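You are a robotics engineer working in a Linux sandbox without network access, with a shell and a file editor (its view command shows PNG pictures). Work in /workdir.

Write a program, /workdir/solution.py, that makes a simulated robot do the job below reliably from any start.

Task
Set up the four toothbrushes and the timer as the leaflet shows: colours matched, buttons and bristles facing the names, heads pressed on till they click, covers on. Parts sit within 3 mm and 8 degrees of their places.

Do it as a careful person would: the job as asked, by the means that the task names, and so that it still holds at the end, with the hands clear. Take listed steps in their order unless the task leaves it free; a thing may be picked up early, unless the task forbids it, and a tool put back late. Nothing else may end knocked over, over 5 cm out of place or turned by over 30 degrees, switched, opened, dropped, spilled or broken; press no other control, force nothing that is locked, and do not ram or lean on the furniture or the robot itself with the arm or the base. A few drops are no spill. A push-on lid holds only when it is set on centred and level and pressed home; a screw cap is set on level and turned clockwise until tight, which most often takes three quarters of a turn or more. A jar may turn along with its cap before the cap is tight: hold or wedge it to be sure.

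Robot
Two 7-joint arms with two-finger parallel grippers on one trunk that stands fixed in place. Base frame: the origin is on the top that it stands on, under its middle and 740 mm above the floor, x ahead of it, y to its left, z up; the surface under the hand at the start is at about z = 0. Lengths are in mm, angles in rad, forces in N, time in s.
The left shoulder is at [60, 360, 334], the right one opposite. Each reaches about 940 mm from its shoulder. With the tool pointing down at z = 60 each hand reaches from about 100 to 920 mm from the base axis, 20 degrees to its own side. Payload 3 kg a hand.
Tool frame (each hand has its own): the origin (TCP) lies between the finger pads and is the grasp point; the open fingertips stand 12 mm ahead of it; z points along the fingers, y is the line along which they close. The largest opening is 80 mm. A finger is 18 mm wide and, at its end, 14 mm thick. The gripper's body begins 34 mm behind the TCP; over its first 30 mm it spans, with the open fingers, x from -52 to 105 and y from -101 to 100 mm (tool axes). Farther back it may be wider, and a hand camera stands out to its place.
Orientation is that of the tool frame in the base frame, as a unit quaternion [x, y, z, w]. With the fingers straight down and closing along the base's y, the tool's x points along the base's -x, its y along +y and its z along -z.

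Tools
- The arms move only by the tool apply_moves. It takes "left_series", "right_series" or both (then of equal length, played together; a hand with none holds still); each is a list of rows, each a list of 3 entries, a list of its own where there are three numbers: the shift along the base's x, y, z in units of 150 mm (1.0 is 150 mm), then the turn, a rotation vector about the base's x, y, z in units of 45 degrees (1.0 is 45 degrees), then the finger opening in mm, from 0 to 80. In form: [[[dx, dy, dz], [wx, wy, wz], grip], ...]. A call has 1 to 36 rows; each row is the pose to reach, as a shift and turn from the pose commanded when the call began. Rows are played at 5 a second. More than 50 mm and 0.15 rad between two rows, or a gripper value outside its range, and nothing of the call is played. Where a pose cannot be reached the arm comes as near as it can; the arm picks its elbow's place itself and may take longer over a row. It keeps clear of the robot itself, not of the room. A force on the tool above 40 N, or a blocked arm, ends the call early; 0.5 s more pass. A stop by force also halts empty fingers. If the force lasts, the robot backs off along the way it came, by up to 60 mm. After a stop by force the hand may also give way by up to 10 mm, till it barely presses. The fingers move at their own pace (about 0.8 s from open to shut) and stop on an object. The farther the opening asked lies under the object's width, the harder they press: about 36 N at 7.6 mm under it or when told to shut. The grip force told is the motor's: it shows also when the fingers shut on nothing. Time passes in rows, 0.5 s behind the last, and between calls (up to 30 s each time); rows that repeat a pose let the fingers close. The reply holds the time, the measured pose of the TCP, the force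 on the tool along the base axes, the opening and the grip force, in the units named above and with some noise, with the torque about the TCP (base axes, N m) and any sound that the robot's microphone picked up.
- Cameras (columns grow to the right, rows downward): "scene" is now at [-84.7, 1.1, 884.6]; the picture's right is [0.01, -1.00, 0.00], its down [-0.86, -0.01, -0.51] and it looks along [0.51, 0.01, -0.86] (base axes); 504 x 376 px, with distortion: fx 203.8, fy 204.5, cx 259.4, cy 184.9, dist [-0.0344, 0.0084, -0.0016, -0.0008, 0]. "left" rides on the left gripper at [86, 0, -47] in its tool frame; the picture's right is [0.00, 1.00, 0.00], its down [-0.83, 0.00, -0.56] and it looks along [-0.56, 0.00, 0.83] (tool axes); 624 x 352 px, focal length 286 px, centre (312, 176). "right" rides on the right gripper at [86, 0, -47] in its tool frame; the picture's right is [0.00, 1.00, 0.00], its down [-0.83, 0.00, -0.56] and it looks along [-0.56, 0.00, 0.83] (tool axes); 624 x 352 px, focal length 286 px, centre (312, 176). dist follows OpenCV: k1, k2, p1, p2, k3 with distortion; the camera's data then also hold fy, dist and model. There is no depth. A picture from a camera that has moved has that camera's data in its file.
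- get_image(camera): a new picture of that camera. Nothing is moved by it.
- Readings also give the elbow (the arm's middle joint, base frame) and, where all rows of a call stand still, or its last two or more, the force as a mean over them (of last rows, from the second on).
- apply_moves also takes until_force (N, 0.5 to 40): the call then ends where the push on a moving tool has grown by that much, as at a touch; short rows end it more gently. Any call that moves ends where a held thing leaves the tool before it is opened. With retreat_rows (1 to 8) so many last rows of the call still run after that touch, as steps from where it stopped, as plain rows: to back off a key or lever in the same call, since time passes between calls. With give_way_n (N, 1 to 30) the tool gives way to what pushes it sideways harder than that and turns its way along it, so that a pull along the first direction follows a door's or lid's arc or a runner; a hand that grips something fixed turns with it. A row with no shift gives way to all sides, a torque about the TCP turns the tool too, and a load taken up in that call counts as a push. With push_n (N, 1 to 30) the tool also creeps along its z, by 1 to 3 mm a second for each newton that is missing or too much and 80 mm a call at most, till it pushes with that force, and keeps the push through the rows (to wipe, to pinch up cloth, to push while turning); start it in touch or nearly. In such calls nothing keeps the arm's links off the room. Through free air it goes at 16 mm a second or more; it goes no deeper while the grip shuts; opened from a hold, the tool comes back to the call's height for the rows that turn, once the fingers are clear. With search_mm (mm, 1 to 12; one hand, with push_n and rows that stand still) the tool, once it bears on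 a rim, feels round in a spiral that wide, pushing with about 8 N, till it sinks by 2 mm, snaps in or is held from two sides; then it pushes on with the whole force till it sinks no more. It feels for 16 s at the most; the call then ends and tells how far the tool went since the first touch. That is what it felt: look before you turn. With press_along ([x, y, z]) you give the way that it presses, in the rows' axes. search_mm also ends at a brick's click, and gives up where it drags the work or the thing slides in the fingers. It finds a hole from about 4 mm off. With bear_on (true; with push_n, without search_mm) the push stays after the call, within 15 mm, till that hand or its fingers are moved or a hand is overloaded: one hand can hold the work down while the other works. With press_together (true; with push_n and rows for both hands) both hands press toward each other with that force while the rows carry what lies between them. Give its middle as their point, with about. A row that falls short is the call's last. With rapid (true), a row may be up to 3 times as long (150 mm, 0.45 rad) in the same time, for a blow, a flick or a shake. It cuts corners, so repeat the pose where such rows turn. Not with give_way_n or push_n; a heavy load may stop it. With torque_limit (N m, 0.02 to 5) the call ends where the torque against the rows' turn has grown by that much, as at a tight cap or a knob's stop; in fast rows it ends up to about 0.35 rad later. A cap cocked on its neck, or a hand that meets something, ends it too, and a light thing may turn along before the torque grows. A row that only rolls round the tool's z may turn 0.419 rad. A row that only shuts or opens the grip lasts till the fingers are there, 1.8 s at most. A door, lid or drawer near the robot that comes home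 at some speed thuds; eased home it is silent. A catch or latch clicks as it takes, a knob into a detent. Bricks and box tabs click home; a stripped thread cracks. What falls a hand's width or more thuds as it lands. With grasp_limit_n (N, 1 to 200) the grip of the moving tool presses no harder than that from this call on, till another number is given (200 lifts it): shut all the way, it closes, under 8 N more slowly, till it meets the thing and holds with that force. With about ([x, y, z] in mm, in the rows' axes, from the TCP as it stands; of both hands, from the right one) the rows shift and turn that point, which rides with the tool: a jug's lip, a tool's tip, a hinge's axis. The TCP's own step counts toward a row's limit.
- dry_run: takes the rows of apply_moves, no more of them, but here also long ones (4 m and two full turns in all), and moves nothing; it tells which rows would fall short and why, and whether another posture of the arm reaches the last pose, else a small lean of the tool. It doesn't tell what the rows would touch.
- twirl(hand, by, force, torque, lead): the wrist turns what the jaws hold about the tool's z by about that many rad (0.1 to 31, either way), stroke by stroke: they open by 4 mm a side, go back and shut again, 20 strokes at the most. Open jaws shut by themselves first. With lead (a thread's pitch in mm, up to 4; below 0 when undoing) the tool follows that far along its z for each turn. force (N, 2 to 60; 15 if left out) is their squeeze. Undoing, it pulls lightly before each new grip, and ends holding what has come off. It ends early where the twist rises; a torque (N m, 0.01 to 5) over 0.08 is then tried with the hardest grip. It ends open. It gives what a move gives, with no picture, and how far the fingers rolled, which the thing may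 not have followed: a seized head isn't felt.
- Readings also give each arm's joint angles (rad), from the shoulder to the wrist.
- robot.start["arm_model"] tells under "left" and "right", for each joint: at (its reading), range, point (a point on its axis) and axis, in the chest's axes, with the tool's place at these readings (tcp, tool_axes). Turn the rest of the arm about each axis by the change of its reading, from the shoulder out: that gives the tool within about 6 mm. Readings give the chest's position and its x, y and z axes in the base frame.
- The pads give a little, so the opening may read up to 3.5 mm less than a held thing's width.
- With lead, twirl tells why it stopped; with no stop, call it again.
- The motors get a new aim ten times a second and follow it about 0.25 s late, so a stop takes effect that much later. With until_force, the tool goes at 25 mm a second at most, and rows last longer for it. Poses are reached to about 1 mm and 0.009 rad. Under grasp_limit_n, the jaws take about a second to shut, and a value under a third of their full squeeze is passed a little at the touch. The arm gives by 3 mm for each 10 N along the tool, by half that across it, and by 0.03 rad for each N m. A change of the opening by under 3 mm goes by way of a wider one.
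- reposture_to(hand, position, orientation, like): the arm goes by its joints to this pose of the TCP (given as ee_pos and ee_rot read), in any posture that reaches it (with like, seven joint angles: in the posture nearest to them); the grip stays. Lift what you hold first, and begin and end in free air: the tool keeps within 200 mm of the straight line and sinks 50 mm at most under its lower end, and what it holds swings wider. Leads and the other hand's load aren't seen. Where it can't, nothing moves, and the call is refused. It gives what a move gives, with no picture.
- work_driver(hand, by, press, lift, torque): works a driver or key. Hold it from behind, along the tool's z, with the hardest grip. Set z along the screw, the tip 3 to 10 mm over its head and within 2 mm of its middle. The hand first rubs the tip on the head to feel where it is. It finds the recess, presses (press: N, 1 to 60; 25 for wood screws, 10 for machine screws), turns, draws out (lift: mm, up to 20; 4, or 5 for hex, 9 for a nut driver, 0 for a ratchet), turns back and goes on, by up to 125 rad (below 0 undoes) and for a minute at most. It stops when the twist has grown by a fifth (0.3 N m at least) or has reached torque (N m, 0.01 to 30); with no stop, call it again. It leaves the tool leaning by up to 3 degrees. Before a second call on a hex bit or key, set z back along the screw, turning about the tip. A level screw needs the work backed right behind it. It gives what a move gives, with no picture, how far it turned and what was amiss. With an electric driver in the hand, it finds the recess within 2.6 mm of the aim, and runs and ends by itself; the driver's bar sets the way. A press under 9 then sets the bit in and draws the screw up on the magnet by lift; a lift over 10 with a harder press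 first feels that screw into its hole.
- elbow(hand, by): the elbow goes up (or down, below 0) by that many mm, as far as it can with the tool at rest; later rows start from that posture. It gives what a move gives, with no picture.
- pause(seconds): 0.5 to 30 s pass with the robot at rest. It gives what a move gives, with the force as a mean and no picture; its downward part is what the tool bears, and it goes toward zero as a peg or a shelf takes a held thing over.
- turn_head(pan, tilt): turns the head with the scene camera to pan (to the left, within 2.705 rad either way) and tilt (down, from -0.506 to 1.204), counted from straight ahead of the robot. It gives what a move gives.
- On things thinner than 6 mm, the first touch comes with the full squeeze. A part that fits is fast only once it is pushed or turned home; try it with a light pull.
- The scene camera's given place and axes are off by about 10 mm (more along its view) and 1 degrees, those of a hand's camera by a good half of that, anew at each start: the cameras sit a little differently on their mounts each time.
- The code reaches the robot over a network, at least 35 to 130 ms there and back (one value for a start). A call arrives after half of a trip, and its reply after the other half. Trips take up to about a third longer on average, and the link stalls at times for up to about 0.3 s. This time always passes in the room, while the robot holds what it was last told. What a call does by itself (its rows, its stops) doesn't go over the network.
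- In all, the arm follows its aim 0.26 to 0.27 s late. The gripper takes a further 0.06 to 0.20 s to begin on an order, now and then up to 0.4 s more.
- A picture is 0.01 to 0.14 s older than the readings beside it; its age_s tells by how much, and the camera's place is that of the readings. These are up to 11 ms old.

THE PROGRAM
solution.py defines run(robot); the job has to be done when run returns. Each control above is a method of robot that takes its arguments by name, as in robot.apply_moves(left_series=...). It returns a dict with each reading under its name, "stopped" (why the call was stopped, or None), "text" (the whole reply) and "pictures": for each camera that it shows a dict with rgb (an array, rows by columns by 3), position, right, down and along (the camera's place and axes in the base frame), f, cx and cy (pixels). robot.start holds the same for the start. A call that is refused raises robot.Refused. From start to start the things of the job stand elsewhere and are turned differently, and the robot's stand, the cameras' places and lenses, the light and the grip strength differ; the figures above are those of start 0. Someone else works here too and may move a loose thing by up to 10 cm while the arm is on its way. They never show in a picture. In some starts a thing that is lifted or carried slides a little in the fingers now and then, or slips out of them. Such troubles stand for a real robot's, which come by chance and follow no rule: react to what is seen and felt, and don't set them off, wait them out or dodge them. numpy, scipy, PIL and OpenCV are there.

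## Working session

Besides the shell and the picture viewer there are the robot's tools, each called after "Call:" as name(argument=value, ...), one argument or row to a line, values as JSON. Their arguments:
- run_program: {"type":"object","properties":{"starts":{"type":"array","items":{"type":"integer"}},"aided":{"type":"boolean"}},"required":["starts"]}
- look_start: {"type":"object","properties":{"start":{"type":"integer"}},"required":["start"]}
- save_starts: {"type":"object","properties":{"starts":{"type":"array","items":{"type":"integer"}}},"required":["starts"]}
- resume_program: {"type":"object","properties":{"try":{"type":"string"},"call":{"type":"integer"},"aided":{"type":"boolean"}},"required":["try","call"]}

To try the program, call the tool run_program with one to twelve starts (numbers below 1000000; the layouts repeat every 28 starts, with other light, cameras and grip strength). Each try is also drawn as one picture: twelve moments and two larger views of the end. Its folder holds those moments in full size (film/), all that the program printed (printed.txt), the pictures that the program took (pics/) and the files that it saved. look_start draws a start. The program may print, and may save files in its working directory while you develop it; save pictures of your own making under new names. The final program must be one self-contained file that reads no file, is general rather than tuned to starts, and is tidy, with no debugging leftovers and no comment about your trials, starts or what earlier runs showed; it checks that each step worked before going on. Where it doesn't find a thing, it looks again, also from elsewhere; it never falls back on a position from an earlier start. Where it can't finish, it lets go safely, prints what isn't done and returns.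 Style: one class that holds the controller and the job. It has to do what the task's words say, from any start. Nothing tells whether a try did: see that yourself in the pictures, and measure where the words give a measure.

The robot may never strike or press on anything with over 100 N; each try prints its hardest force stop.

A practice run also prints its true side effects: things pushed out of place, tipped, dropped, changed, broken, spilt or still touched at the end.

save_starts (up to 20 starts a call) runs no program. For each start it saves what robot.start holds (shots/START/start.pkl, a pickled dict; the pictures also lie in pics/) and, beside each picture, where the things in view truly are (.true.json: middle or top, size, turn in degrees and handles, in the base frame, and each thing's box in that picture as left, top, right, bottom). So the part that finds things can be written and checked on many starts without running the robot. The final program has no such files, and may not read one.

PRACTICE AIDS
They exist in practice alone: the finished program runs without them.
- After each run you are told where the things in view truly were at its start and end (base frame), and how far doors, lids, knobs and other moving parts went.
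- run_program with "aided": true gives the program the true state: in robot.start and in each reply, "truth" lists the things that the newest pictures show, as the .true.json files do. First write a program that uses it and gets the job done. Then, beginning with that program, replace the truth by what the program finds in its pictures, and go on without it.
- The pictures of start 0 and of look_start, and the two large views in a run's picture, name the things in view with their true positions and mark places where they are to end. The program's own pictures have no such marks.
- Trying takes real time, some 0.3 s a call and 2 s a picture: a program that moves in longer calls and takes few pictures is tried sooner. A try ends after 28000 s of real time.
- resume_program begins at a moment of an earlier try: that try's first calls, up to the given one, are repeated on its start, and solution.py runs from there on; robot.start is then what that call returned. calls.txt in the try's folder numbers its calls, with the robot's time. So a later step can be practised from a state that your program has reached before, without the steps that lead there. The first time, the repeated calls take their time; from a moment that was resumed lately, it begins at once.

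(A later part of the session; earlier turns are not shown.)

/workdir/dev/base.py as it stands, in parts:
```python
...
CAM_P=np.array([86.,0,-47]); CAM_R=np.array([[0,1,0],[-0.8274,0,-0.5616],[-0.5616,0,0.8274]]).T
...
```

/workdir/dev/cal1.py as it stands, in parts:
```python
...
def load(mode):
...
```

View /tmp/a.png

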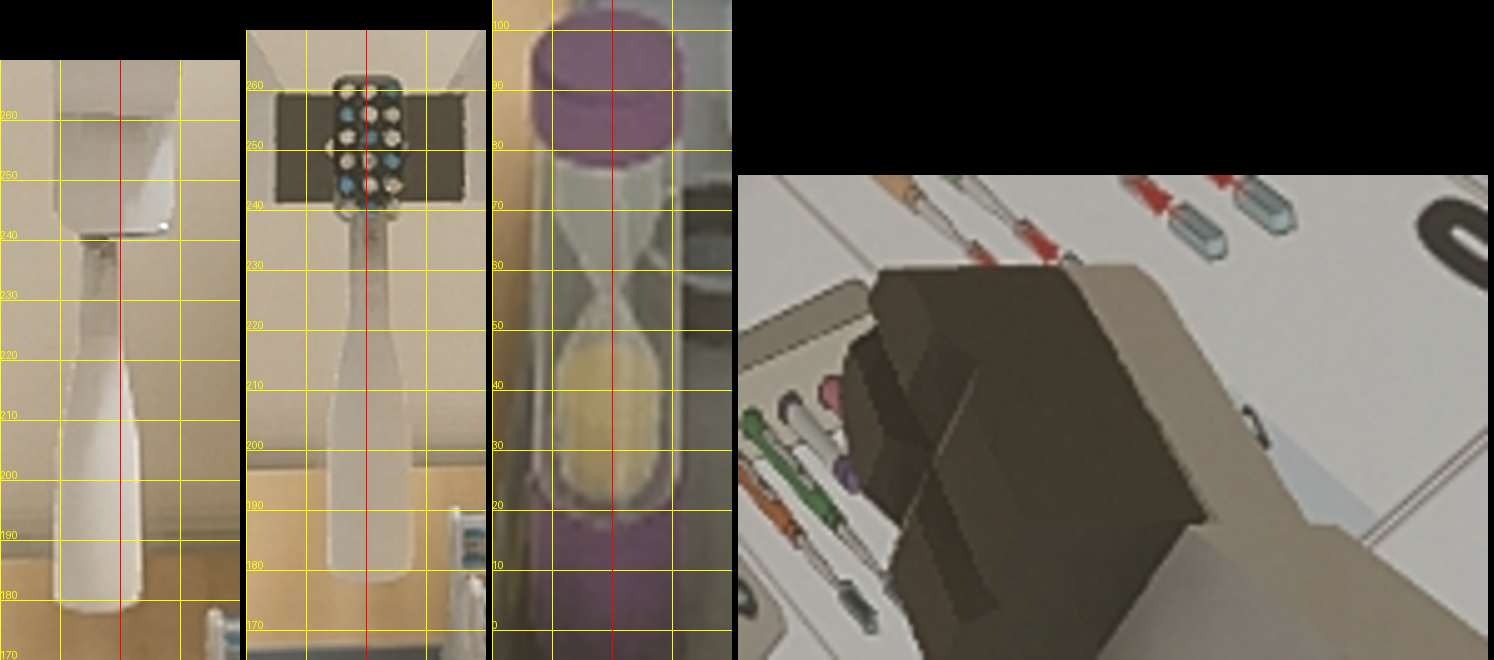

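```bash
cd /workdir; ls; ls dev runs; wc -l dev/*.py; cat dev/base.py dev/kin.py
```

```text
dev
pics
runs
shots
solution.py
start0
dev:
base.py
cal0.py
cal1.py
e1.py
e2.py
e3.py
e4.py
e5.py
e6.py
e7.py
geo.py
kin.py
m2.py
m3.py
meas.py
show.py
vis0.py

runs:
002_start1
004_start0
005_start0
006_start0
007_start0
008_start0
009_start0
010_start0
011_start0
012_start0
   41 dev/base.py
   68 dev/cal0.py
   61 dev/cal1.py
   15 dev/e1.py
   18 dev/e2.py
   25 dev/e3.py
   36 dev/e4.py
   20 dev/e5.py
   37 dev/e6.py
   39 dev/e7.py
   13 dev/geo.py
   25 dev/kin.py
   13 dev/m2.py
   19 dev/m3.py
   26 dev/meas.py
   15 dev/show.py
   31 dev/vis0.py
  502 total
import numpy as np, json, pickle
from scipy.spatial.transform import Rotation as Rot
from PIL import Image
CAM_P=np.array([86.,0,-47]); CAM_R=np.array([[0,1,0],[-0.8274,0,-0.5616],[-0.5616,0,0.8274]]).T
DOWN=np.array([[-1.,0,0],[0,1,0],[0,0,-1]])
def rz(a): return Rot.from_euler('z',a,degrees=True).as_matrix()
def ry(a): return Rot.from_euler('y',a,degrees=True).as_matrix()
def rx(a): return Rot.from_euler('x',a,degrees=True).as_matrix()
class B:
    def __init__(s,robot):
        s.r=robot; s.last=robot.start
        s.p={h:np.array(s.last[h+'_ee_pos'],float) for h in('left','right')}
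        s.R={h:Rot.from_quat(s.last[h+'_ee_rot']).as_matrix() for h in('left','right')}
        s.g={h:float(np.clip(s.last[h+'_opening'],0,80)) for h in('left','right')}
        s.n=0
    def meas(s,h): return np.array(s.last[h+'_ee_pos'],float),Rot.from_quat(s.last[h+'_ee_rot']).as_matrix()
    def go(s,h,p=None,R=None,g=None,step=40,rs=0.13,hold=0,quiet=False,**kw):
        p=s.p[h] if p is None else np.array(p,float); R=s.R[h] if R is None else R; g=s.g[h] if g is None else g
        while True:
            d=p-s.p[h]; w=Rot.from_matrix(R@s.R[h].T).as_rotvec()
            n=max(1,int(np.ceil(max(np.linalg.norm(d)/step,np.linalg.norm(w)/rs))))
            m=min(n,36-hold)
            rows=[[list(d*(i+1)/n/150),list(w*(i+1)/n/(np.pi/4)),g] for i in range(m)]
            rows+= [rows[-1]]*hold
            s.last=s.r.apply_moves(**{h+'_series':rows},**kw)
            s.g[h]=g
            if s.last['stopped']:
                s.p[h],s.R[h]=s.meas(h)
                print('STOP',s.last['stopped']); break
            s.p[h]=s.p[h]+d*m/n; s.R[h]=Rot.from_rotvec(w*m/n).as_matrix()@s.R[h]
            if m==n: break
        mp,mR=s.meas(h)
        if not quiet: print(h,'t',s.last['t'],'pos',mp,'err',np.round(mp-p,1),'rot',np.round(np.degrees(Rot.from_matrix(mR@R.T).as_rotvec()),2),'F',s.last[h+'_wrist_force'],'T',s.last[h+'_ft_torque'],'open',s.last[h+'_opening'],s.last[h+'_grip_force'],'q',s.last[h+'_joint angles'])
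        return s.last
    def pic(s,c,name=None):
        r=s.r.get_image(camera=c); P=r['pictures'][c]
        if name:
            pickle.dump(dict(pic=P,truth=r.get('truth'),read={k:v for k,v in s.last.items() if k not in('pictures','truth')}),open(name+'.pkl','wb'))
        return P
    def camto(s,h,pos,R,**kw):
        return s.go(h,np.array(pos,float)-R@CAM_P,R,**kw)
QLO=np.array([-2.862,-1.728,-2.862,0.105,-2.862,-0.576,-3.648]); QHI=np.array([2.862,1.728,2.862,3.037,2.862,3.124,2.077])
def rot(ax,a):
    a=np.asarray(a,float); c,s=np.cos(a),np.sin(a); R=np.zeros(a.shape+(3,3)); i,j=(ax+1)%3,(ax+2)%3
    R[...,ax,ax]=1; R[...,i,i]=c; R[...,j,j]=c; R[...,j,i]=s; R[...,i,j]=-s; return R
SH=np.array([60.,-360,334]); UP=np.array([82.5,0,316]); FO=np.array([-82.5,0,384]); HA=np.array([-88.,0,207])
MIR={'right':np.array([1.,1,1]),'left':np.array([1.,-1,1])}
def fk(h,q):
    q=np.asarray(q,float); Rs=[]; R=np.eye(3)
    for k in range(7): R=R@rot(2-k%2,q[...,k]); Rs.append(R)
    E=SH+Rs[2]@UP; W=E+Rs[3]@FO; P=W+Rs[5]@HA; m=MIR[h]
    return P*m,R*m*m[:,None],E*m,W*m
def ik(h,p,R,n=164):
    m=MIR[h]; p=np.asarray(p,float)*m; R=R*m*m[:,None]
    q7=np.linspace(QLO[6],QHI[6],n); R6=R@rot(2,-q7); d=p-R6@HA-SH
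    a,b=np.linalg.norm(UP),np.linalg.norm(FO)
    c=((d*d).sum(-1)-a*a-b*b)/(2*a*b); ok=np.abs(c)<1
    q4=np.arccos(np.clip(c,-1,1))+np.arctan2(UP[0],UP[2])-np.arctan2(FO[0],FO[2])
    v4=rot(1,-q4)@UP+FO; v6=np.einsum('nji,nj->ni',R6,d)
    s5=-v6[:,1]/v4[:,0]; ok&=np.abs(s5)<1; q5=np.arcsin(np.clip(s5,-1,1))
    q6=(np.arctan2(np.cos(q5)*v4[:,0],v4[:,2])-np.arctan2(v6[:,0],v6[:,2])+1.87)%(2*np.pi)-1.87
    R3=R6@rot(1,-q6)@rot(2,-q5)@rot(1,-q4)
    sg=np.where(R3[:,2,0]>0,-1,1)
    q2=sg*np.arccos(np.clip(R3[:,2,2],-1,1)); q1=np.arctan2(sg*R3[:,1,2],sg*R3[:,0,2]); q3=np.arctan2(sg*R3[:,2,1],-sg*R3[:,2,0])
    q=np.stack([q1,q2,q3,q4,q5,q6,q7],-1); ok&=((q>QLO)&(q<QHI)).all(-1)
    return q[ok]
```

```bash
cd /workdir; cat dev/vis0.py dev/cal1.py dev/meas.py dev/show.py; cat dev/e7.py
```

```text
import numpy as np, cv2, pickle
from scipy.spatial.transform import Rotation as Rot
from scipy.optimize import least_squares
from PIL import Image, ImageDraw
class V:
    def __init__(s,f,hand,cal=None):
        d=pickle.load(open(f,'rb')); P=d['pic']; s.truth=d.get('truth'); s.rgb=P['rgb']; s.img=P['rgb'].astype('f4'); s.hand=hand
        R=np.stack([P['right'],P['down'],P['along']],1); u,_,vt=np.linalg.svd(R); s.R0=u@vt; s.p0=np.array(P['position'],float); s.f0=P['f']
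        s.set(np.zeros(10) if cal is None else cal)
    def set(s,c):
        s.R=s.R0@Rot.from_rotvec(c[3:6]/100).as_matrix(); s.p=s.p0+s.R0@c[:3]; s.f=s.f0*(1+c[6]/100); s.c=np.array([311.5,175.5])+c[7:9]; s.k=c[9]/100
    def proj(s,X):
        d=(np.asarray(X,float)-s.p)@s.R; n=d[...,:2]/d[...,2:]
        return s.c+s.f*n*(1+s.k*(n*n).sum(-1,keepdims=True))
    def ray(s,uv):
        n=(np.asarray(uv,float)-s.c)/s.f
        return np.concatenate([n,np.ones(n.shape[:-1]+(1,))],-1)@s.R.T
    def sample(s,uv): 
        uv=uv.astype('f4'); return cv2.remap(s.img,uv[...,0],uv[...,1],cv2.INTER_CUBIC,borderMode=cv2.BORDER_REPLICATE)
def edges(v,X,T,W,gate=None):
    uv=v.proj(X); t=v.proj(X+T*0.1)-uv; t/=np.linalg.norm(t,axis=1,keepdims=True); n=np.stack([-t[:,1],t[:,0]],1)
    s=np.arange(-W-1,W+1.01,.25)
    pr=sum(v.sample(uv[:,None]+n[:,None]*s[:,None]+t[:,None]*o) for o in(-1,0,1))/3
    g=pr[:,4:]-pr[:,:-4]; s=s[2:-2]; m=np.linalg.norm(g,axis=-1)
    if gate is not None: m=gate(pr,m)
    k=np.argmax(m[:,1:-1],1)+1; i=np.arange(len(k)); a,b,c=m[i,k-1],m[i,k],m[i,k+1]
    off=s[k]+.25*np.clip(.5*(a-c)/np.minimum(a-2*b+c,-1e-6),-1,1)
    ok=(b>8)&(b>=a)&(b>=c)&(uv[:,0]>W+2)&(uv[:,0]<622-W)&(uv[:,1]>W+2)&(uv[:,1]<350-W)
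    ok&=~((uv[:,1]>265)&(np.abs(np.abs(uv[:,0]-312)-185)<85))
    return uv+n*off[:,None],n,ok
def rz(a): return Rot.from_euler('z',a,degrees=True).as_matrix()
import sys,glob; sys.path.insert(0,'dev')
from vis0 import *
exec(open('dev/base.py').read().split('class B')[0])
np.set_printoptions(suppress=True,linewidth=150)
fs=sorted(glob.glob('runs/009_start0/*stand*.pkl'))
def load(mode):
    vs=[]
    for f in fs:
        h=int('rstand' in f); v=V(f,h); r=pickle.load(open(f,'rb'))['read']; H=['left','right'][h]
        v.Rt=Rot.from_quat(r[H+'_ee_rot']).as_matrix(); v.pt=np.array(r[H+'_ee_pos']); vs.append(v)
    w=np.mean([Rot.from_matrix(v.R0@(v.Rt@CAM_R).T).as_rotvec() for v in vs],0)
    for v in vs:
        if mode=='tcp': v.R0=v.Rt@Rot.from_matrix(CAM_R).as_matrix(); v.p0=v.pt+v.Rt@CAM_P
        if mode=='mix': v.R0=Rot.from_rotvec(-w).as_matrix()@v.R0; v.p0=v.pt+v.R0@CAM_R.T@CAM_P
        v.set(np.zeros(10))
    return vs
KS=(-2,-1,1,2)
def model(g):
    X=[];T=[]; lv,lh,z=g[8:11]
    for j,k in enumerate(KS):
        u0,u1=56*k-19.2+g[2*j],56*k+19.2+g[2*j+1]
        for sg in(1,-1):
            for a in np.linspace(.08,.92,12): X.append([u0+a*(u1-u0),lv+sg*lh/2,z]); T.append([-sg,0,0])
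            for a in np.linspace(-.7,.7,6): X.append([u1 if sg>0 else u0,lv+a*lh/2,z]); T.append([0,sg,0])
    return np.array(X),np.array(T,float)
def chroma(p): return p.max(-1)-p.min(-1)
def gate(pr,m):
    c=chroma(pr); return m*(c[:,4:]-c[:,:-4]<0)
def world(x):
    X,T=model(x[3:14]); Rz=rz(x[2]); return X@Rz.T+[x[0],x[1],0],T@Rz.T
HUE={-2:108,-1:172,1:55,2:12}
def go(mode,extra=[]):
    vs=load(mode); obs=[]
    x=np.r_[284,88,13,np.zeros(8),-29,19.2,30,np.zeros(20)]
    for v in vs:
        hsv=cv2.cvtColor(v.rgb,cv2.COLOR_RGB2HSV)
        for k,hh in HUE.items():
            c=v.proj(np.array([284,88,30])+rz(13)@[56*k,-30,0]); dh=np.abs((hsv[...,0].astype(int)-hh+90)%180-90)
            m=((dh<(6 if k==2 else 16))&(hsv[...,1]>(135 if k==2 else 50))).astype('u1'); m=cv2.morphologyEx(m,cv2.MORPH_CLOSE,np.ones((7,7)))
            n,l,st,ce=cv2.connectedComponentsWithStats(m)
            cand=[i for i in range(1,n) if st[i,4]>100 and np.linalg.norm(ce[i]-c)<20]
            if cand and 20<c[0]<600 and 30<c[1]<250: obs.append((v,k,ce[cand[0]]))
    def setc(x):
        for v in vs: v.set(x[14+10*v.hand:24+10*v.hand])
    free=list(range(11))+[12]+list(range(14,20))+list(range(24,30))+extra
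    prior=np.r_[np.full(3,1e3),np.full(8,.5),np.full(3,1e3),np.tile([5,5,5,1,1,1,1,3,3,2],2)]; x0=x.copy()
    def full(y): z=x.copy(); z[free]=y; return z
    for W in(None,4,2,2):
        setc(x)
        if W: X,T=world(x); E=[edges(v,X,T,W,gate) for v in vs]
        def res(y):
            z=full(y); setc(z)
            if not W: r=[v.proj(np.array([z[0],z[1],30])+rz(z[2])@[56*k,-29,0])-c for v,k,c in obs]
            else: X,_=world(z); r=[((v.proj(X)-e)*n).sum(1)[ok] for v,(e,n,ok) in zip(vs,E)]
            return np.concatenate(r+[(z-x0)/prior*.2,[100*z[3:11].sum()]])
        r=least_squares(res,x[free],loss='soft_l1',f_scale=.3); x=full(r.x)
    print(mode,extra,'mad',np.median(np.abs(r.fun)).round(3),len(r.fun),x[:14].round(2),'\n   ',x[14:24].round(2),x[24:].round(2)); return x,vs
if __name__=='__main__':
    for m in('given','tcp','mix'): x,vs=go(m)
    np.save('/tmp/cal.npy',x)
    go('mix',[20,30]); go('mix',[13]); go('mix',[20,21,22,23,30,31,32,33])
import sys,glob; sys.path.insert(0,'dev')
from cal1 import *
x=np.load('/tmp/cal.npy'); vs=load('given')
w=np.mean([Rot.from_matrix(v.R0@(v.Rt@CAM_R).T).as_rotvec() for v in vs],0)
# given = tcp + R*(CAM_P+e) + bias
BI={}
for h in(0,1):
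    A=np.vstack([np.c_[np.eye(3),v.Rt] for v in vs if v.hand==h]); y=np.concatenate([v.p0-v.pt-v.Rt@CAM_P for v in vs if v.hand==h])
    BI[h]=np.linalg.solve(A.T@A+np.diag([0,0,0,.1,.1,.1]),A.T@y)
def CV(f,h):
    v=V(f,h); v.R0=Rot.from_rotvec(-w).as_matrix()@v.R0; v.Rt=v.R0@CAM_R.T; v.p0=v.p0-BI[h][:3]-v.Rt@BI[h][3:]; v.pt=v.p0-v.Rt@CAM_P; v.set(x[14+10*h:24+10*h]); return v
def side(v,c,z0,z1,hw=20,s=6,step=10,e=None):
    d=np.r_[c,0]-v.p; d[2]=0; d/=np.linalg.norm(d); e=np.array([d[1],-d[0],0]) if e is None else np.array(e)
    a,z=np.meshgrid(np.arange(-hw,hw,1/s),np.arange(z1,z0,-1/s))
    X=np.r_[c,0]+a[...,None]*e+z[...,None]*[0,0,1]
    im=Image.fromarray(np.clip(v.sample(v.proj(X))*1.2,0,255).astype('u1')); d=ImageDraw.Draw(im)
    for zz in range(int(np.ceil(z0/step))*step,z1,step): d.line([0,(z1-zz)*s,2*hw*s,(z1-zz)*s],fill=(255,255,0)); d.text((0,(z1-zz)*s-11),str(zz),fill=(255,255,0))
    for aa in range(-hw//step*step,hw,step): d.line([(aa+hw)*s,0,(aa+hw)*s,(z1-z0)*s],fill=(255,0,0) if aa==0 else(255,255,0))
    return np.array(im)
def cat(ims,f='/tmp/a.png'):
    H=max(i.shape[0] for i in ims); Image.fromarray(np.hstack([np.pad(i,((H-i.shape[0],0),(0,6),(0,0))) for i in ims])).save(f)
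if __name__=='__main__':
    print(w,BI)
    R='runs/008_start0/'; R6='runs/006_start0/'
    cat([side(CV(R+'handle3.pkl',0),[407,266],-5,160),side(CV(R+'handle0.pkl',0),[407,266],-5,160),side(CV(R+'handle3.pkl',0),[317,264],-5,40),
     side(CV(R6+'head_pre.pkl',1),[357,-201],-5,100),side(CV(R6+'timer_pre.pkl',1),[435,-210],-5,110)])
import sys,pickle
from PIL import Image
import numpy as np
def load(f):
    if f.endswith('.pkl'): return Image.fromarray(pickle.load(open(f,'rb'))['pic']['rgb'])
    return Image.open(f).convert('RGB')
if __name__=='__main__':
    out=sys.argv[1]; sc=float(sys.argv[2]); cols=int(sys.argv[3]); ims=[load(f) for f in sys.argv[4:]]
    ims=[(i.rotate(180) if i.width==624 else i) for i in ims]
    ims=[i.resize((int(i.width*sc),int(i.height*sc)),Image.LANCZOS) for i in ims]
    w=max(i.width for i in ims);h=max(i.height for i in ims)
    rows=(len(ims)+cols-1)//cols
    o=Image.new('RGB',(w*cols,h*rows))
    for k,i in enumerate(ims): o.paste(i,(w*(k%cols),h*(k//cols)))
    o.save(out)
def run(robot):
    b=B(robot)
    def rep(h,p,R,g=None):
        Q=ik(h,p,R); E=fk(h,Q)[2]
        q=Q[np.argmin(Q[:,2]**2*0.2+Q[:,4]**2*0.2+((660-E[:,2])/100))]
        b.last=robot.reposture_to(hand=h,position=list(map(float,p)),orientation=list(Rot.from_matrix(R).as_quat()),like=list(q))
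        b.p[h],b.R[h]=np.array(p,float),R
    def log(h,tag=''):
        r=b.last; print(tag,r[h+'_ee_pos'],'F',r[h+'_wrist_force'],'o',r[h+'_opening'],{k:v for k,v in r.items() if not k.startswith(('left','right','chest','head pan')) and k not in('t','text','truth','pictures','stopped')} or '',(r['stopped'] or '')[:60])
    def fine(h,T,R=None):
        b.go(h,T,R,hold=2,quiet=True)
        for i in range(3):
            e=T-b.meas(h)[0]
            if np.linalg.norm(e[:2])<.4: break
            b.go(h,b.p[h]+e*.8,hold=2,quiet=True)
    def pick(h,p,R,g0,name,up=60):
        p=np.array(p,float); b.go(h,g=g0,quiet=True); rep(h,p+[0,0,up],R); b.go(h,p+[0,0,8],step=15,quiet=True); fine(h,p); log(h,name+' at'); b.pic(h,name+'_at')
        b.go(h,g=0,hold=3,quiet=True); log(h,'shut'); b.go(h,b.p[h]+[0,0,30],step=8,quiet=True); log(h,'lift'); b.pic(h,name+'_own')
    def down(h,n,dz,fmax):
        for i in range(n):
            b.go(h,b.p[h]-[0,0,dz],hold=2,quiet=True); log(h,' d')
            if abs(b.last[h+'_wrist_force'][2])>fmax: break
    S=np.array([284.23,87.65,0])+rz(13.37)@[56,11,0]
    def side(h,z,name,yaw):
        R=rz(yaw)@ry(-25)@DOWN; rep(h,S+[0,0,z]-R@CAM_R[:,2]*290-R@CAM_P,R); b.last=robot.pause(seconds=.5); b.pic(h,name)
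    h='right'; b.g[h]=0; R=rz(103.4)@DOWN
    Rl=rz(-100)@ry(-25)@DOWN
    for hh in ('left',):
        try: rep(hh,[430,330,290],rz(-110)@ry(-10)@DOWN); b.last=robot.pause(seconds=.5); b.pic(hh,'side0')
        except Exception as e: print(e)
    down(h,8,3,6); down(h,16,1,30); b.pic(h,'head_on'); b.pic('left','side1'); print(b.last['text'][-200:])
    b.go(h,b.p[h]+[0,0,8],step=2,hold=2,quiet=True); log(h,'pull'); b.go(h,b.p[h]-[0,0,4],step=2,hold=2,quiet=True); log(h)
    b.go(h,g=30,hold=2,quiet=True); b.go(h,b.p[h]+[0,0,60],quiet=True); b.pic(h,'head_done'); b.pic('left','side2')
    rep(h,[380,-120,250],rz(119)@DOWN)
    pick(h,[431,-126,26],rz(119)@DOWN,32,'cover'); b.go(h,b.p[h]+[0,0,200],quiet=True)
    C=S+rz(13.37)@[0,-0.5-3,0]
    rep(h,C+[0,0,260],R); fine(h,C+[0,0,244]); b.pic(h,'cover_over')
    down(h,11,3,6); down(h,6,1,10); b.pic(h,'cover_on')
    b.go(h,g=32,hold=2,quiet=True); b.go(h,b.p[h]+[0,0,60],quiet=True); b.pic(h,'cover_done'); b.pic('left','side3')
```

View /workdir/start0/pics/000_scene.png

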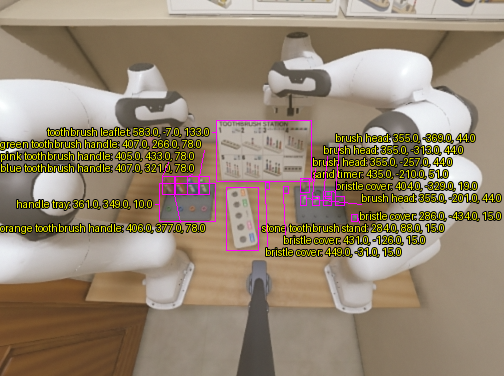

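```bash
cd /workdir; python3 - <<'E'
import json,pickle,glob
d=pickle.load(open('shots/0/start.pkl','rb'))
print([k for k in d])
print({k:(v if k!='rgb' else v.shape) for k,v in d['pictures']['scene'].items()})
t=json.load(open(glob.glob('shots/0/pics/*scene*.true.json')[0]))
print(type(t))
for e in (t if isinstance(t,list) else t['things']): print(e)
E
ls runs/012_start0 runs/012_start0/pics | head -50
```

```text
['stopped', 'text', 't', 'left_ee_pos', 'left_ee_rot', 'left_wrist_force', 'left_ft_torque', 'left_opening', 'left_grip_force', 'left_joint angles', 'left_elbow', 'right_ee_pos', 'right_ee_rot', 'right_wrist_force', 'right_ft_torque', 'right_opening', 'right_grip_force', 'right_joint angles', 'right_elbow', 'chest position', 'chest axes', 'head pan, tilt', 'pictures', 'arm_model']
{'position': array([-84.7,   1.1, 884.6]), 'right': array([ 0.014 , -0.9999,  0.    ]), 'down': array([-0.8587, -0.0121, -0.5123]), 'along': array([ 0.5122,  0.0072, -0.8588]), 'f': 203.8, 'cx': 259.4, 'cy': 184.9, 'fy': 204.5, 'dist': array([-0.0344,  0.0084, -0.0016, -0.0008,  0.    ]), 'model': 'radial', 'age_s': 0.091, 'rgb': (376, 504, 3)}
<class 'dict'>
{'name': 'stone toothbrush stand', 'centre': [284.0, 88.0, 15.0], 'size': [290.0, 100.0, 30.0], 'yaw': 13.0, 'tilt': 0, 'foot_top_z': [0.0, 30.0], 'box': [226, 187, 258, 250]}
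{'name': 'blue toothbrush handle', 'centre': [407.0, 321.0, 78.0], 'size': [26.0, 26.0, 148.0], 'yaw': -89.0, 'tilt': 0, 'foot_top_z': [4.0, 152.0], 'box': [187, 176, 198, 194]}
{'name': 'bristle cover', 'centre': [431.0, -126.0, 15.0], 'size': [17.0, 20.0, 30.0], 'yaw': -151.0, 'tilt': 0, 'foot_top_z': [0.0, 30.0], 'box': [283, 186, 288, 193]}
{'name': 'pink toothbrush handle', 'centre': [405.0, 433.0, 78.0], 'size': [26.0, 26.0, 148.0], 'yaw': -89.0, 'tilt': 0, 'foot_top_z': [4.0, 152.0], 'box': [162, 176, 175, 194]}
{'name': 'bristle cover', 'centre': [404.0, -329.0, 19.0], 'size': [17.0, 20.0, 30.0], 'yaw': 18.0, 'tilt': 0, 'foot_top_z': [4.0, 34.0], 'box': [325, 191, 331, 198]}
{'name': 'green toothbrush handle', 'centre': [407.0, 266.0, 78.0], 'size': [26.0, 26.0, 148.0], 'yaw': -89.0, 'tilt': 0, 'foot_top_z': [4.0, 152.0], 'box': [199, 176, 209, 194]}
{'name': 'bristle cover', 'centre': [449.0, -31.0, 15.0], 'size': [17.0, 20.0, 30.0], 'yaw': 69.0, 'tilt': 0, 'foot_top_z': [0.0, 30.0], 'box': [265, 182, 269, 189]}
{'name': 'orange toothbrush handle', 'centre': [406.0, 377.0, 78.0], 'size': [26.0, 26.0, 148.0], 'yaw': -89.0, 'tilt': 0, 'foot_top_z': [4.0, 152.0], 'box': [174, 176, 187, 194]}
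{'name': 'bristle cover', 'centre': [286.0, -434.0, 15.0], 'size': [17.0, 20.0, 30.0], 'yaw': 68.0, 'tilt': 0, 'foot_top_z': [0.0, 30.0], 'box': [351, 214, 357, 221]}
{'name': 'sand timer', 'centre': [435.0, -210.0, 51.0], 'size': [26.0, 26.0, 94.0], 'yaw': -92.0, 'tilt': 0, 'foot_top_z': [4.0, 98.0], 'box': [300, 178, 309, 192]}
{'name': 'brush head', 'centre': [355.0, -201.0, 44.0], 'size': [14.0, 18.0, 80.0], 'yaw': -90.0, 'tilt': 0, 'foot_top_z': [4.0, 84.0], 'box': [300, 195, 306, 205]}
{'name': 'brush head', 'centre': [355.0, -257.0, 44.0], 'size': [14.0, 18.0, 80.0], 'yaw': -90.0, 'tilt': 0, 'foot_top_z': [4.0, 84.0], 'box': [312, 196, 319, 205]}
{'name': 'brush head', 'centre': [355.0, -313.0, 44.0], 'size': [14.0, 18.0, 80.0], 'yaw': -90.0, 'tilt': 0, 'foot_top_z': [4.0, 84.0], 'box': [323, 196, 331, 205]}
{'name': 'brush head', 'centre': [355.0, -369.0, 44.0], 'size': [14.0, 18.0, 80.0], 'yaw': -90.0, 'tilt': 0, 'foot_top_z': [4.0, 84.0], 'box': [335, 196, 344, 205]}
{'name': 'toothbrush leaflet', 'centre': [583.0, -7.0, 133.0], 'size': [420.0, 193.0, 265.0], 'yaw': -89.0, 'tilt': 0, 'foot_top_z': [0.0, 265.0], 'box': [216, 120, 311, 181]}
{'name': 'handle tray', 'centre': [361.0, 349.0, 10.0], 'size': [240.0, 200.0, 20.0], 'yaw': -89.0, 'tilt': 0, 'foot_top_z': [0.0, 20.0], 'box': [159, 183, 215, 221]}
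runs/012_start0:
calls.txt
cover_at.pkl
cover_done.pkl
cover_on.pkl
cover_over.pkl
cover_own.pkl
film
film.png
head_done.pkl
head_on.pkl
pics
printed.txt
side0.pkl
side1.pkl
side2.pkl
side3.pkl
solution.py

runs/012_start0/pics:
088_left.json
088_left.png
118_right.json
118_right.png
119_left.json
119_left.png
124_right.json
124_right.png
125_left.json
125_left.png
136_right.json
136_right.png
139_right.json
139_right.png
144_right.json
144_right.png
163_right.json
163_right.png
167_right.json
167_right.png
168_left.json
168_left.png
```

```bash
cd /workdir; python3 dev/show.py /tmp/a.png 0.8 2 start0/pics/000_left.png start0/pics/000_right.png runs/012_start0/cover_at.pkl runs/012_start0/cover_over.pkl runs/012_start0/side3.pkl runs/012_start0/head_done.pkl; ls runs/011_start0/*.pkl runs/010_start0/*.pkl runs/009_start0/*.pkl runs/008_start0/*.pkl runs/006_start0/*.pkl | tr '\n' ' '
```

```text
runs/006_start0/cover_0.pkl runs/006_start0/cover_1.pkl runs/006_start0/cover_2.pkl runs/006_start0/cover_at.pkl runs/006_start0/cover_own.pkl runs/006_start0/cover_pre.pkl runs/006_start0/head_0.pkl runs/006_start0/head_1.pkl runs/006_start0/head_2.pkl runs/006_start0/head_at.pkl runs/006_start0/head_own.pkl runs/006_start0/head_pre.pkl runs/006_start0/timer_0.pkl runs/006_start0/timer_1.pkl runs/006_start0/timer_2.pkl runs/006_start0/timer_at.pkl runs/006_start0/timer_own.pkl runs/006_start0/timer_pre.pkl runs/008_start0/handle0.pkl runs/008_start0/handle1.pkl runs/008_start0/handle2.pkl runs/008_start0/handle3.pkl runs/008_start0/handle4.pkl runs/008_start0/rstand0.pkl runs/008_start0/rstand1.pkl runs/008_start0/rstand2.pkl runs/008_start0/rstand3.pkl runs/008_start0/stand0.pkl runs/008_start0/stand1.pkl runs/008_start0/stand2.pkl runs/008_start0/stand3.pkl runs/008_start0/stand4.pkl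 runs/008_start0/stand5.pkl runs/008_start0/stand6.pkl runs/009_start0/rstand0.pkl runs/009_start0/rstand1.pkl runs/009_start0/rstand2.pkl runs/009_start0/rstand3.pkl runs/009_start0/rstand4.pkl runs/009_start0/rstand5.pkl runs/009_start0/rstand6.pkl runs/009_start0/rstand7.pkl runs/009_start0/rstand8.pkl runs/009_start0/stand0.pkl runs/009_start0/stand1.pkl runs/009_start0/stand2.pkl runs/009_start0/stand3.pkl runs/009_start0/stand4.pkl runs/009_start0/stand5.pkl runs/009_start0/stand6.pkl runs/009_start0/stand7.pkl runs/009_start0/stand8.pkl runs/010_start0/handle_at.pkl runs/010_start0/handle_done.pkl runs/010_start0/handle_over.pkl runs/010_start0/handle_own.pkl runs/011_start0/handle_at.pkl runs/011_start0/handle_done.pkl runs/011_start0/handle_over.pkl runs/011_start0/handle_own.pkl runs/011_start0/head_at.pkl runs/011_start0/head_over.pkl runs/011_start0/head_own.pkl runs/011_start0/ring_at.pkl runs/011_start0/ring_done.pkl runs/011_start0/ring_on.pkl runs/011_start0/ring_over.pkl runs/011_start0/ring_own.pkl 
```

View /tmp/a.png

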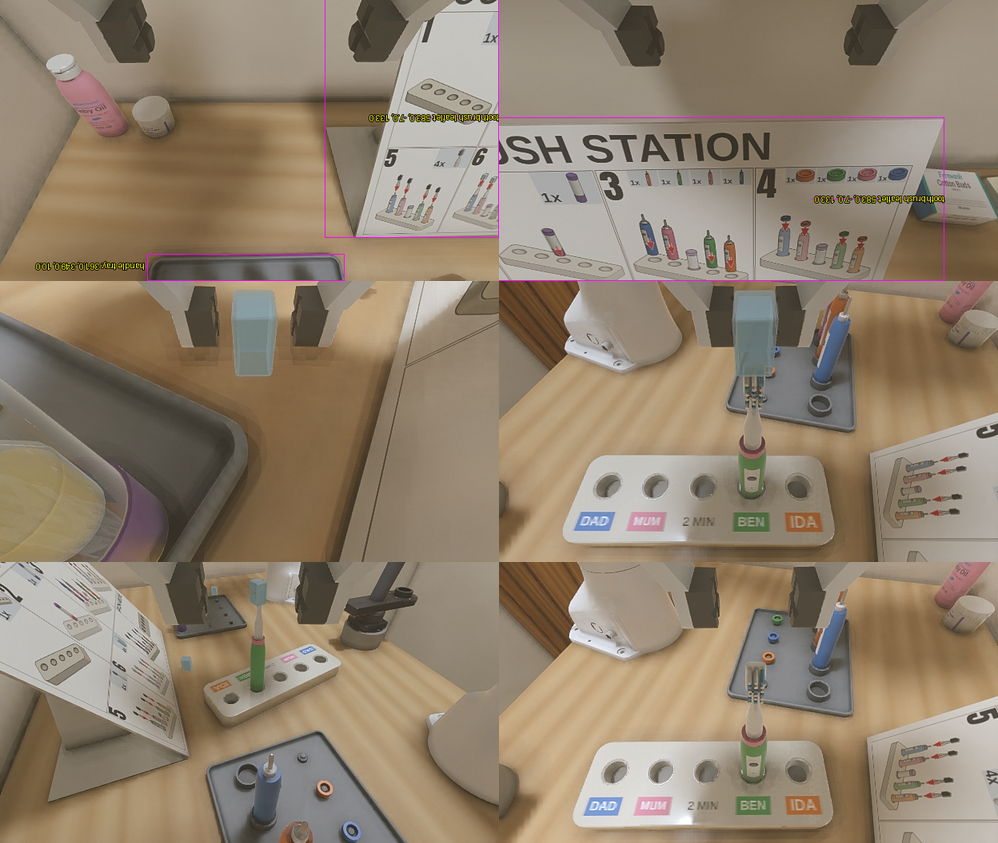

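```bash
cd /workdir; python3 - <<'E'
import pickle,glob,numpy as np,sys
sys.path.insert(0,'dev')
from scipy.spatial.transform import Rotation as Rot
exec(open('dev/base.py').read().split('class B')[0])
np.set_printoptions(suppress=True,precision=2,linewidth=160)
for f in sorted(glob.glob('runs/009_start0/rstand*.pkl'))[:5]:
    d=pickle.load(open(f,'rb')); r=d['read']; P=d['pic']
    Rt=Rot.from_quat(r['right_ee_rot']).as_matrix(); R=np.stack([P['right'],P['down'],P['along']],1)
    print(r['right_ee_rot'],1000*Rot.from_matrix(R@(Rt@CAM_R).T).as_rotvec(),np.array(P['position'])-r['right_ee_pos']-Rt@CAM_P,P['age_s'])
print(d['read'].keys()); print(d['truth'][:2])
for n in range(28):
    d=pickle.load(open(f'shots/{n}/start.pkl','rb')); print(n,d['left_ee_pos'],d['right_ee_pos'],d['left_ee_rot'],d['right_elbow'],d['left_elbow'])
E
tail -5 runs/012_start0/calls.txt | cut -c1-200
python3 dev/show.py /tmp/a.png 0.5 4 shots/{1,3,6,9,12,17,22,26}/pics/000_scene.png
```

```text
[0.001, 0.992, 0.0, -0.13] [-1.16  0.32  1.53] [0.59 0.34 1.13] 0.096
[0.0, 0.992, 0.0, -0.13] [-1.36  0.24 -0.79] [0.69 0.7  1.03] 0.083
[-0.643, 0.766, 0.001, -0.001] [ 0.53  0.09 -0.02] [0.37 0.71 1.28] 0.074
[-0.643, 0.766, 0.001, -0.001] [ 0.36  0.52 -0.01] [0.27 1.01 1.08] 0.104
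[0.996, -0.089, 0.002, 0.001] [-1.55  2.87 -0.26] [0.14 0.34 1.44] 0.079
dict_keys(['stopped', 'text', 't', 'left_ee_pos', 'left_ee_rot', 'left_wrist_force', 'left_mean force', 'left_ft_torque', 'left_opening', 'left_grip_force', 'left_joint angles', 'left_elbow', 'right_ee_pos', 'right_ee_rot', 'right_wrist_force', 'right_mean force', 'right_ft_torque', 'right_opening', 'right_grip_force', 'right_joint angles', 'right_elbow', 'chest position', 'chest axes', 'head pan, tilt'])
[{'name': 'stone toothbrush stand', 'centre': [284.0, 88.0, 15.0], 'size': [290.0, 100.0, 30.0], 'yaw': 13.0, 'tilt': 0, 'foot_top_z': [0.0, 30.0]}, {'name': 'blue toothbrush handle', 'centre': [407.0, 321.0, 78.0], 'size': [26.0, 26.0, 148.0], 'yaw': -89.0, 'tilt': 0, 'foot_top_z': [4.0, 152.0]}]
0 [498.7, 344.5, 294.8] [642.0, -106.5, 318.1] [0.0, 1.0, 0.0, 0.0] [211.6, -301.7, 616.6] [52.5, 362.8, 661.0]
1 [542.2, 102.9, 348.1] [519.5, -286.3, 318.2] [0.0, 1.0, 0.0, 0.0] [67.4, -352.5, 660.0] [126.7, 322.7, 649.0]
2 [636.3, 223.2, 295.7] [559.3, -367.8, 249.4] [0.0, 1.0, 0.0, 0.0] [129.7, -362.9, 652.8] [188.0, 330.2, 633.2]
3 [548.5, 175.1, 355.2] [526.1, -334.4, 290.3] [0.0, 1.0, 0.0, 0.0] [78.7, -355.0, 661.0] [108.5, 339.4, 655.0]
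4 [560.4, 119.9, 327.4] [513.6, -379.9, 261.1] [0.0, 1.0, 0.0, 0.0] [81.6, -360.0, 659.8] [140.3, 317.2, 651.4]
5 [466.4, 463.6, 334.1] [573.0, -359.8, 240.7] [0.0, 1.0, 0.0, 0.0] [147.0, -358.8, 650.7] [17.6, 345.8, 658.6]
6 [572.3, 318.7, 288.3] [500.3, -247.0, 275.4] [0.0, 1.0, 0.0, 0.0] [77.5, -348.4, 660.4] [128.9, 355.7, 654.0]
7 [612.3, 268.1, 318.9] [603.4, -223.5, 326.7] [0.0, 1.0, 0.0, 0.0] [156.0, -342.1, 642.2] [158.5, 343.6, 647.3]
8 [603.1, 268.8, 302.5] [576.6, -227.2, 311.4] [0.0, 1.0, 0.0, 0.0] [134.2, -341.9, 651.6] [154.7, 344.7, 647.2]
9 [585.0, 197.6, 303.8] [444.4, -324.1, 273.7] [0.0, 1.0, 0.0, 0.0] [8.0, -355.2, 655.5] [147.9, 334.3, 648.7]
10 [605.6, 123.5, 293.8] [599.0, -308.7, 290.5] [0.0, 1.0, 0.0, 0.0] [152.0, -351.6, 648.2] [186.9, 309.2, 629.8]
11 [466.5, 415.2, 335.7] [535.4, -87.3, 272.0] [0.0, 1.0, 0.0, 0.0] [146.0, -299.1, 644.5] [6.6, 352.2, 656.1]
12 [429.6, 359.0, 345.4] [553.1, -85.4, 341.4] [0.0, 1.0, 0.0, 0.0] [144.5, -316.5, 644.5] [-42.6, 359.6, 643.7]
13 [547.8, 149.5, 354.1] [586.3, -327.4, 309.5] [0.0, 1.0, 0.0, 0.0] [130.9, -357.4, 651.0] [117.8, 331.5, 657.5]
14 [569.0, 376.0, 310.7] [599.6, -130.4, 348.1] [0.0, 1.0, 0.0, 0.0] [168.1, -318.4, 641.7] [112.6, 364.4, 659.2]
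15 [609.4, 235.8, 299.5] [512.2, -279.7, 247.6] [0.0, 1.0, 0.0, 0.0] [95.5, -351.3, 659.2] [163.7, 337.8, 643.3]
16 [551.5, 383.3, 249.9] [581.1, -77.8, 301.8] [0.0, 1.0, 0.0, 0.0] [179.3, -300.3, 633.6] [125.4, 361.9, 653.1]
17 [578.3, 340.5, 307.9] [547.9, -210.9, 266.5] [0.0, 1.0, 0.0, 0.0] [128.4, -338.2, 650.6] [123.3, 356.2, 651.5]
18 [645.0, 94.3, 276.2] [409.8, -338.4, 296.0] [0.0, 1.0, 0.0, 0.0] [-43.5, -355.7, 643.1] [230.1, 294.6, 606.9]
19 [602.6, 320.2, 355.5] [583.1, -183.3, 288.6] [0.0, 1.0, 0.0, 0.0] [157.6, -329.6, 645.7] [135.5, 353.5, 650.5]
20 [523.2, 153.4, 308.4] [517.0, -312.0, 252.2] [0.0, 1.0, 0.0, 0.0] [91.8, -353.8, 660.0] [105.0, 335.7, 657.0]
21 [511.1, 419.2, 339.2] [623.6, -106.6, 328.7] [0.0, 1.0, 0.0, 0.0] [195.9, -302.4, 625.7] [53.9, 358.7, 660.4]
22 [494.7, 451.9, 257.9] [558.3, -42.4, 344.1] [0.0, 1.0, 0.0, 0.0] [162.6, -297.7, 638.3] [76.1, 364.6, 660.4]
23 [450.0, 498.9, 315.3] [624.7, -16.8, 333.8] [0.0, 1.0, 0.0, 0.0] [222.0, -268.2, 603.9] [17.8, 346.9, 656.3]
24 [626.9, 261.1, 339.9] [517.4, -241.1, 265.0] [0.0, 1.0, 0.0, 0.0] [98.6, -349.7, 655.1] [165.4, 342.3, 642.7]
25 [490.5, 198.3, 334.8] [519.9, -249.0, 285.7] [0.0, 1.0, 0.0, 0.0] [87.0, -347.6, 658.8] [53.7, 352.0, 659.9]
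26 [443.3, 499.8, 356.8] [517.3, -17.0, 317.6] [0.0, 1.0, 0.0, 0.0] [149.5, -296.3, 642.2] [1.6, 340.4, 654.2]
27 [635.1, 211.5, 277.8] [487.5, -210.2, 333.2] [0.0, 1.0, 0.0, 0.0] [48.4, -349.6, 661.2] [198.1, 328.3, 629.5]
137 160.7 s get_image
138 162.7 s apply_moves
139 163.7 s apply_moves
140 163.7 s get_image
141 163.8 s get_image
```

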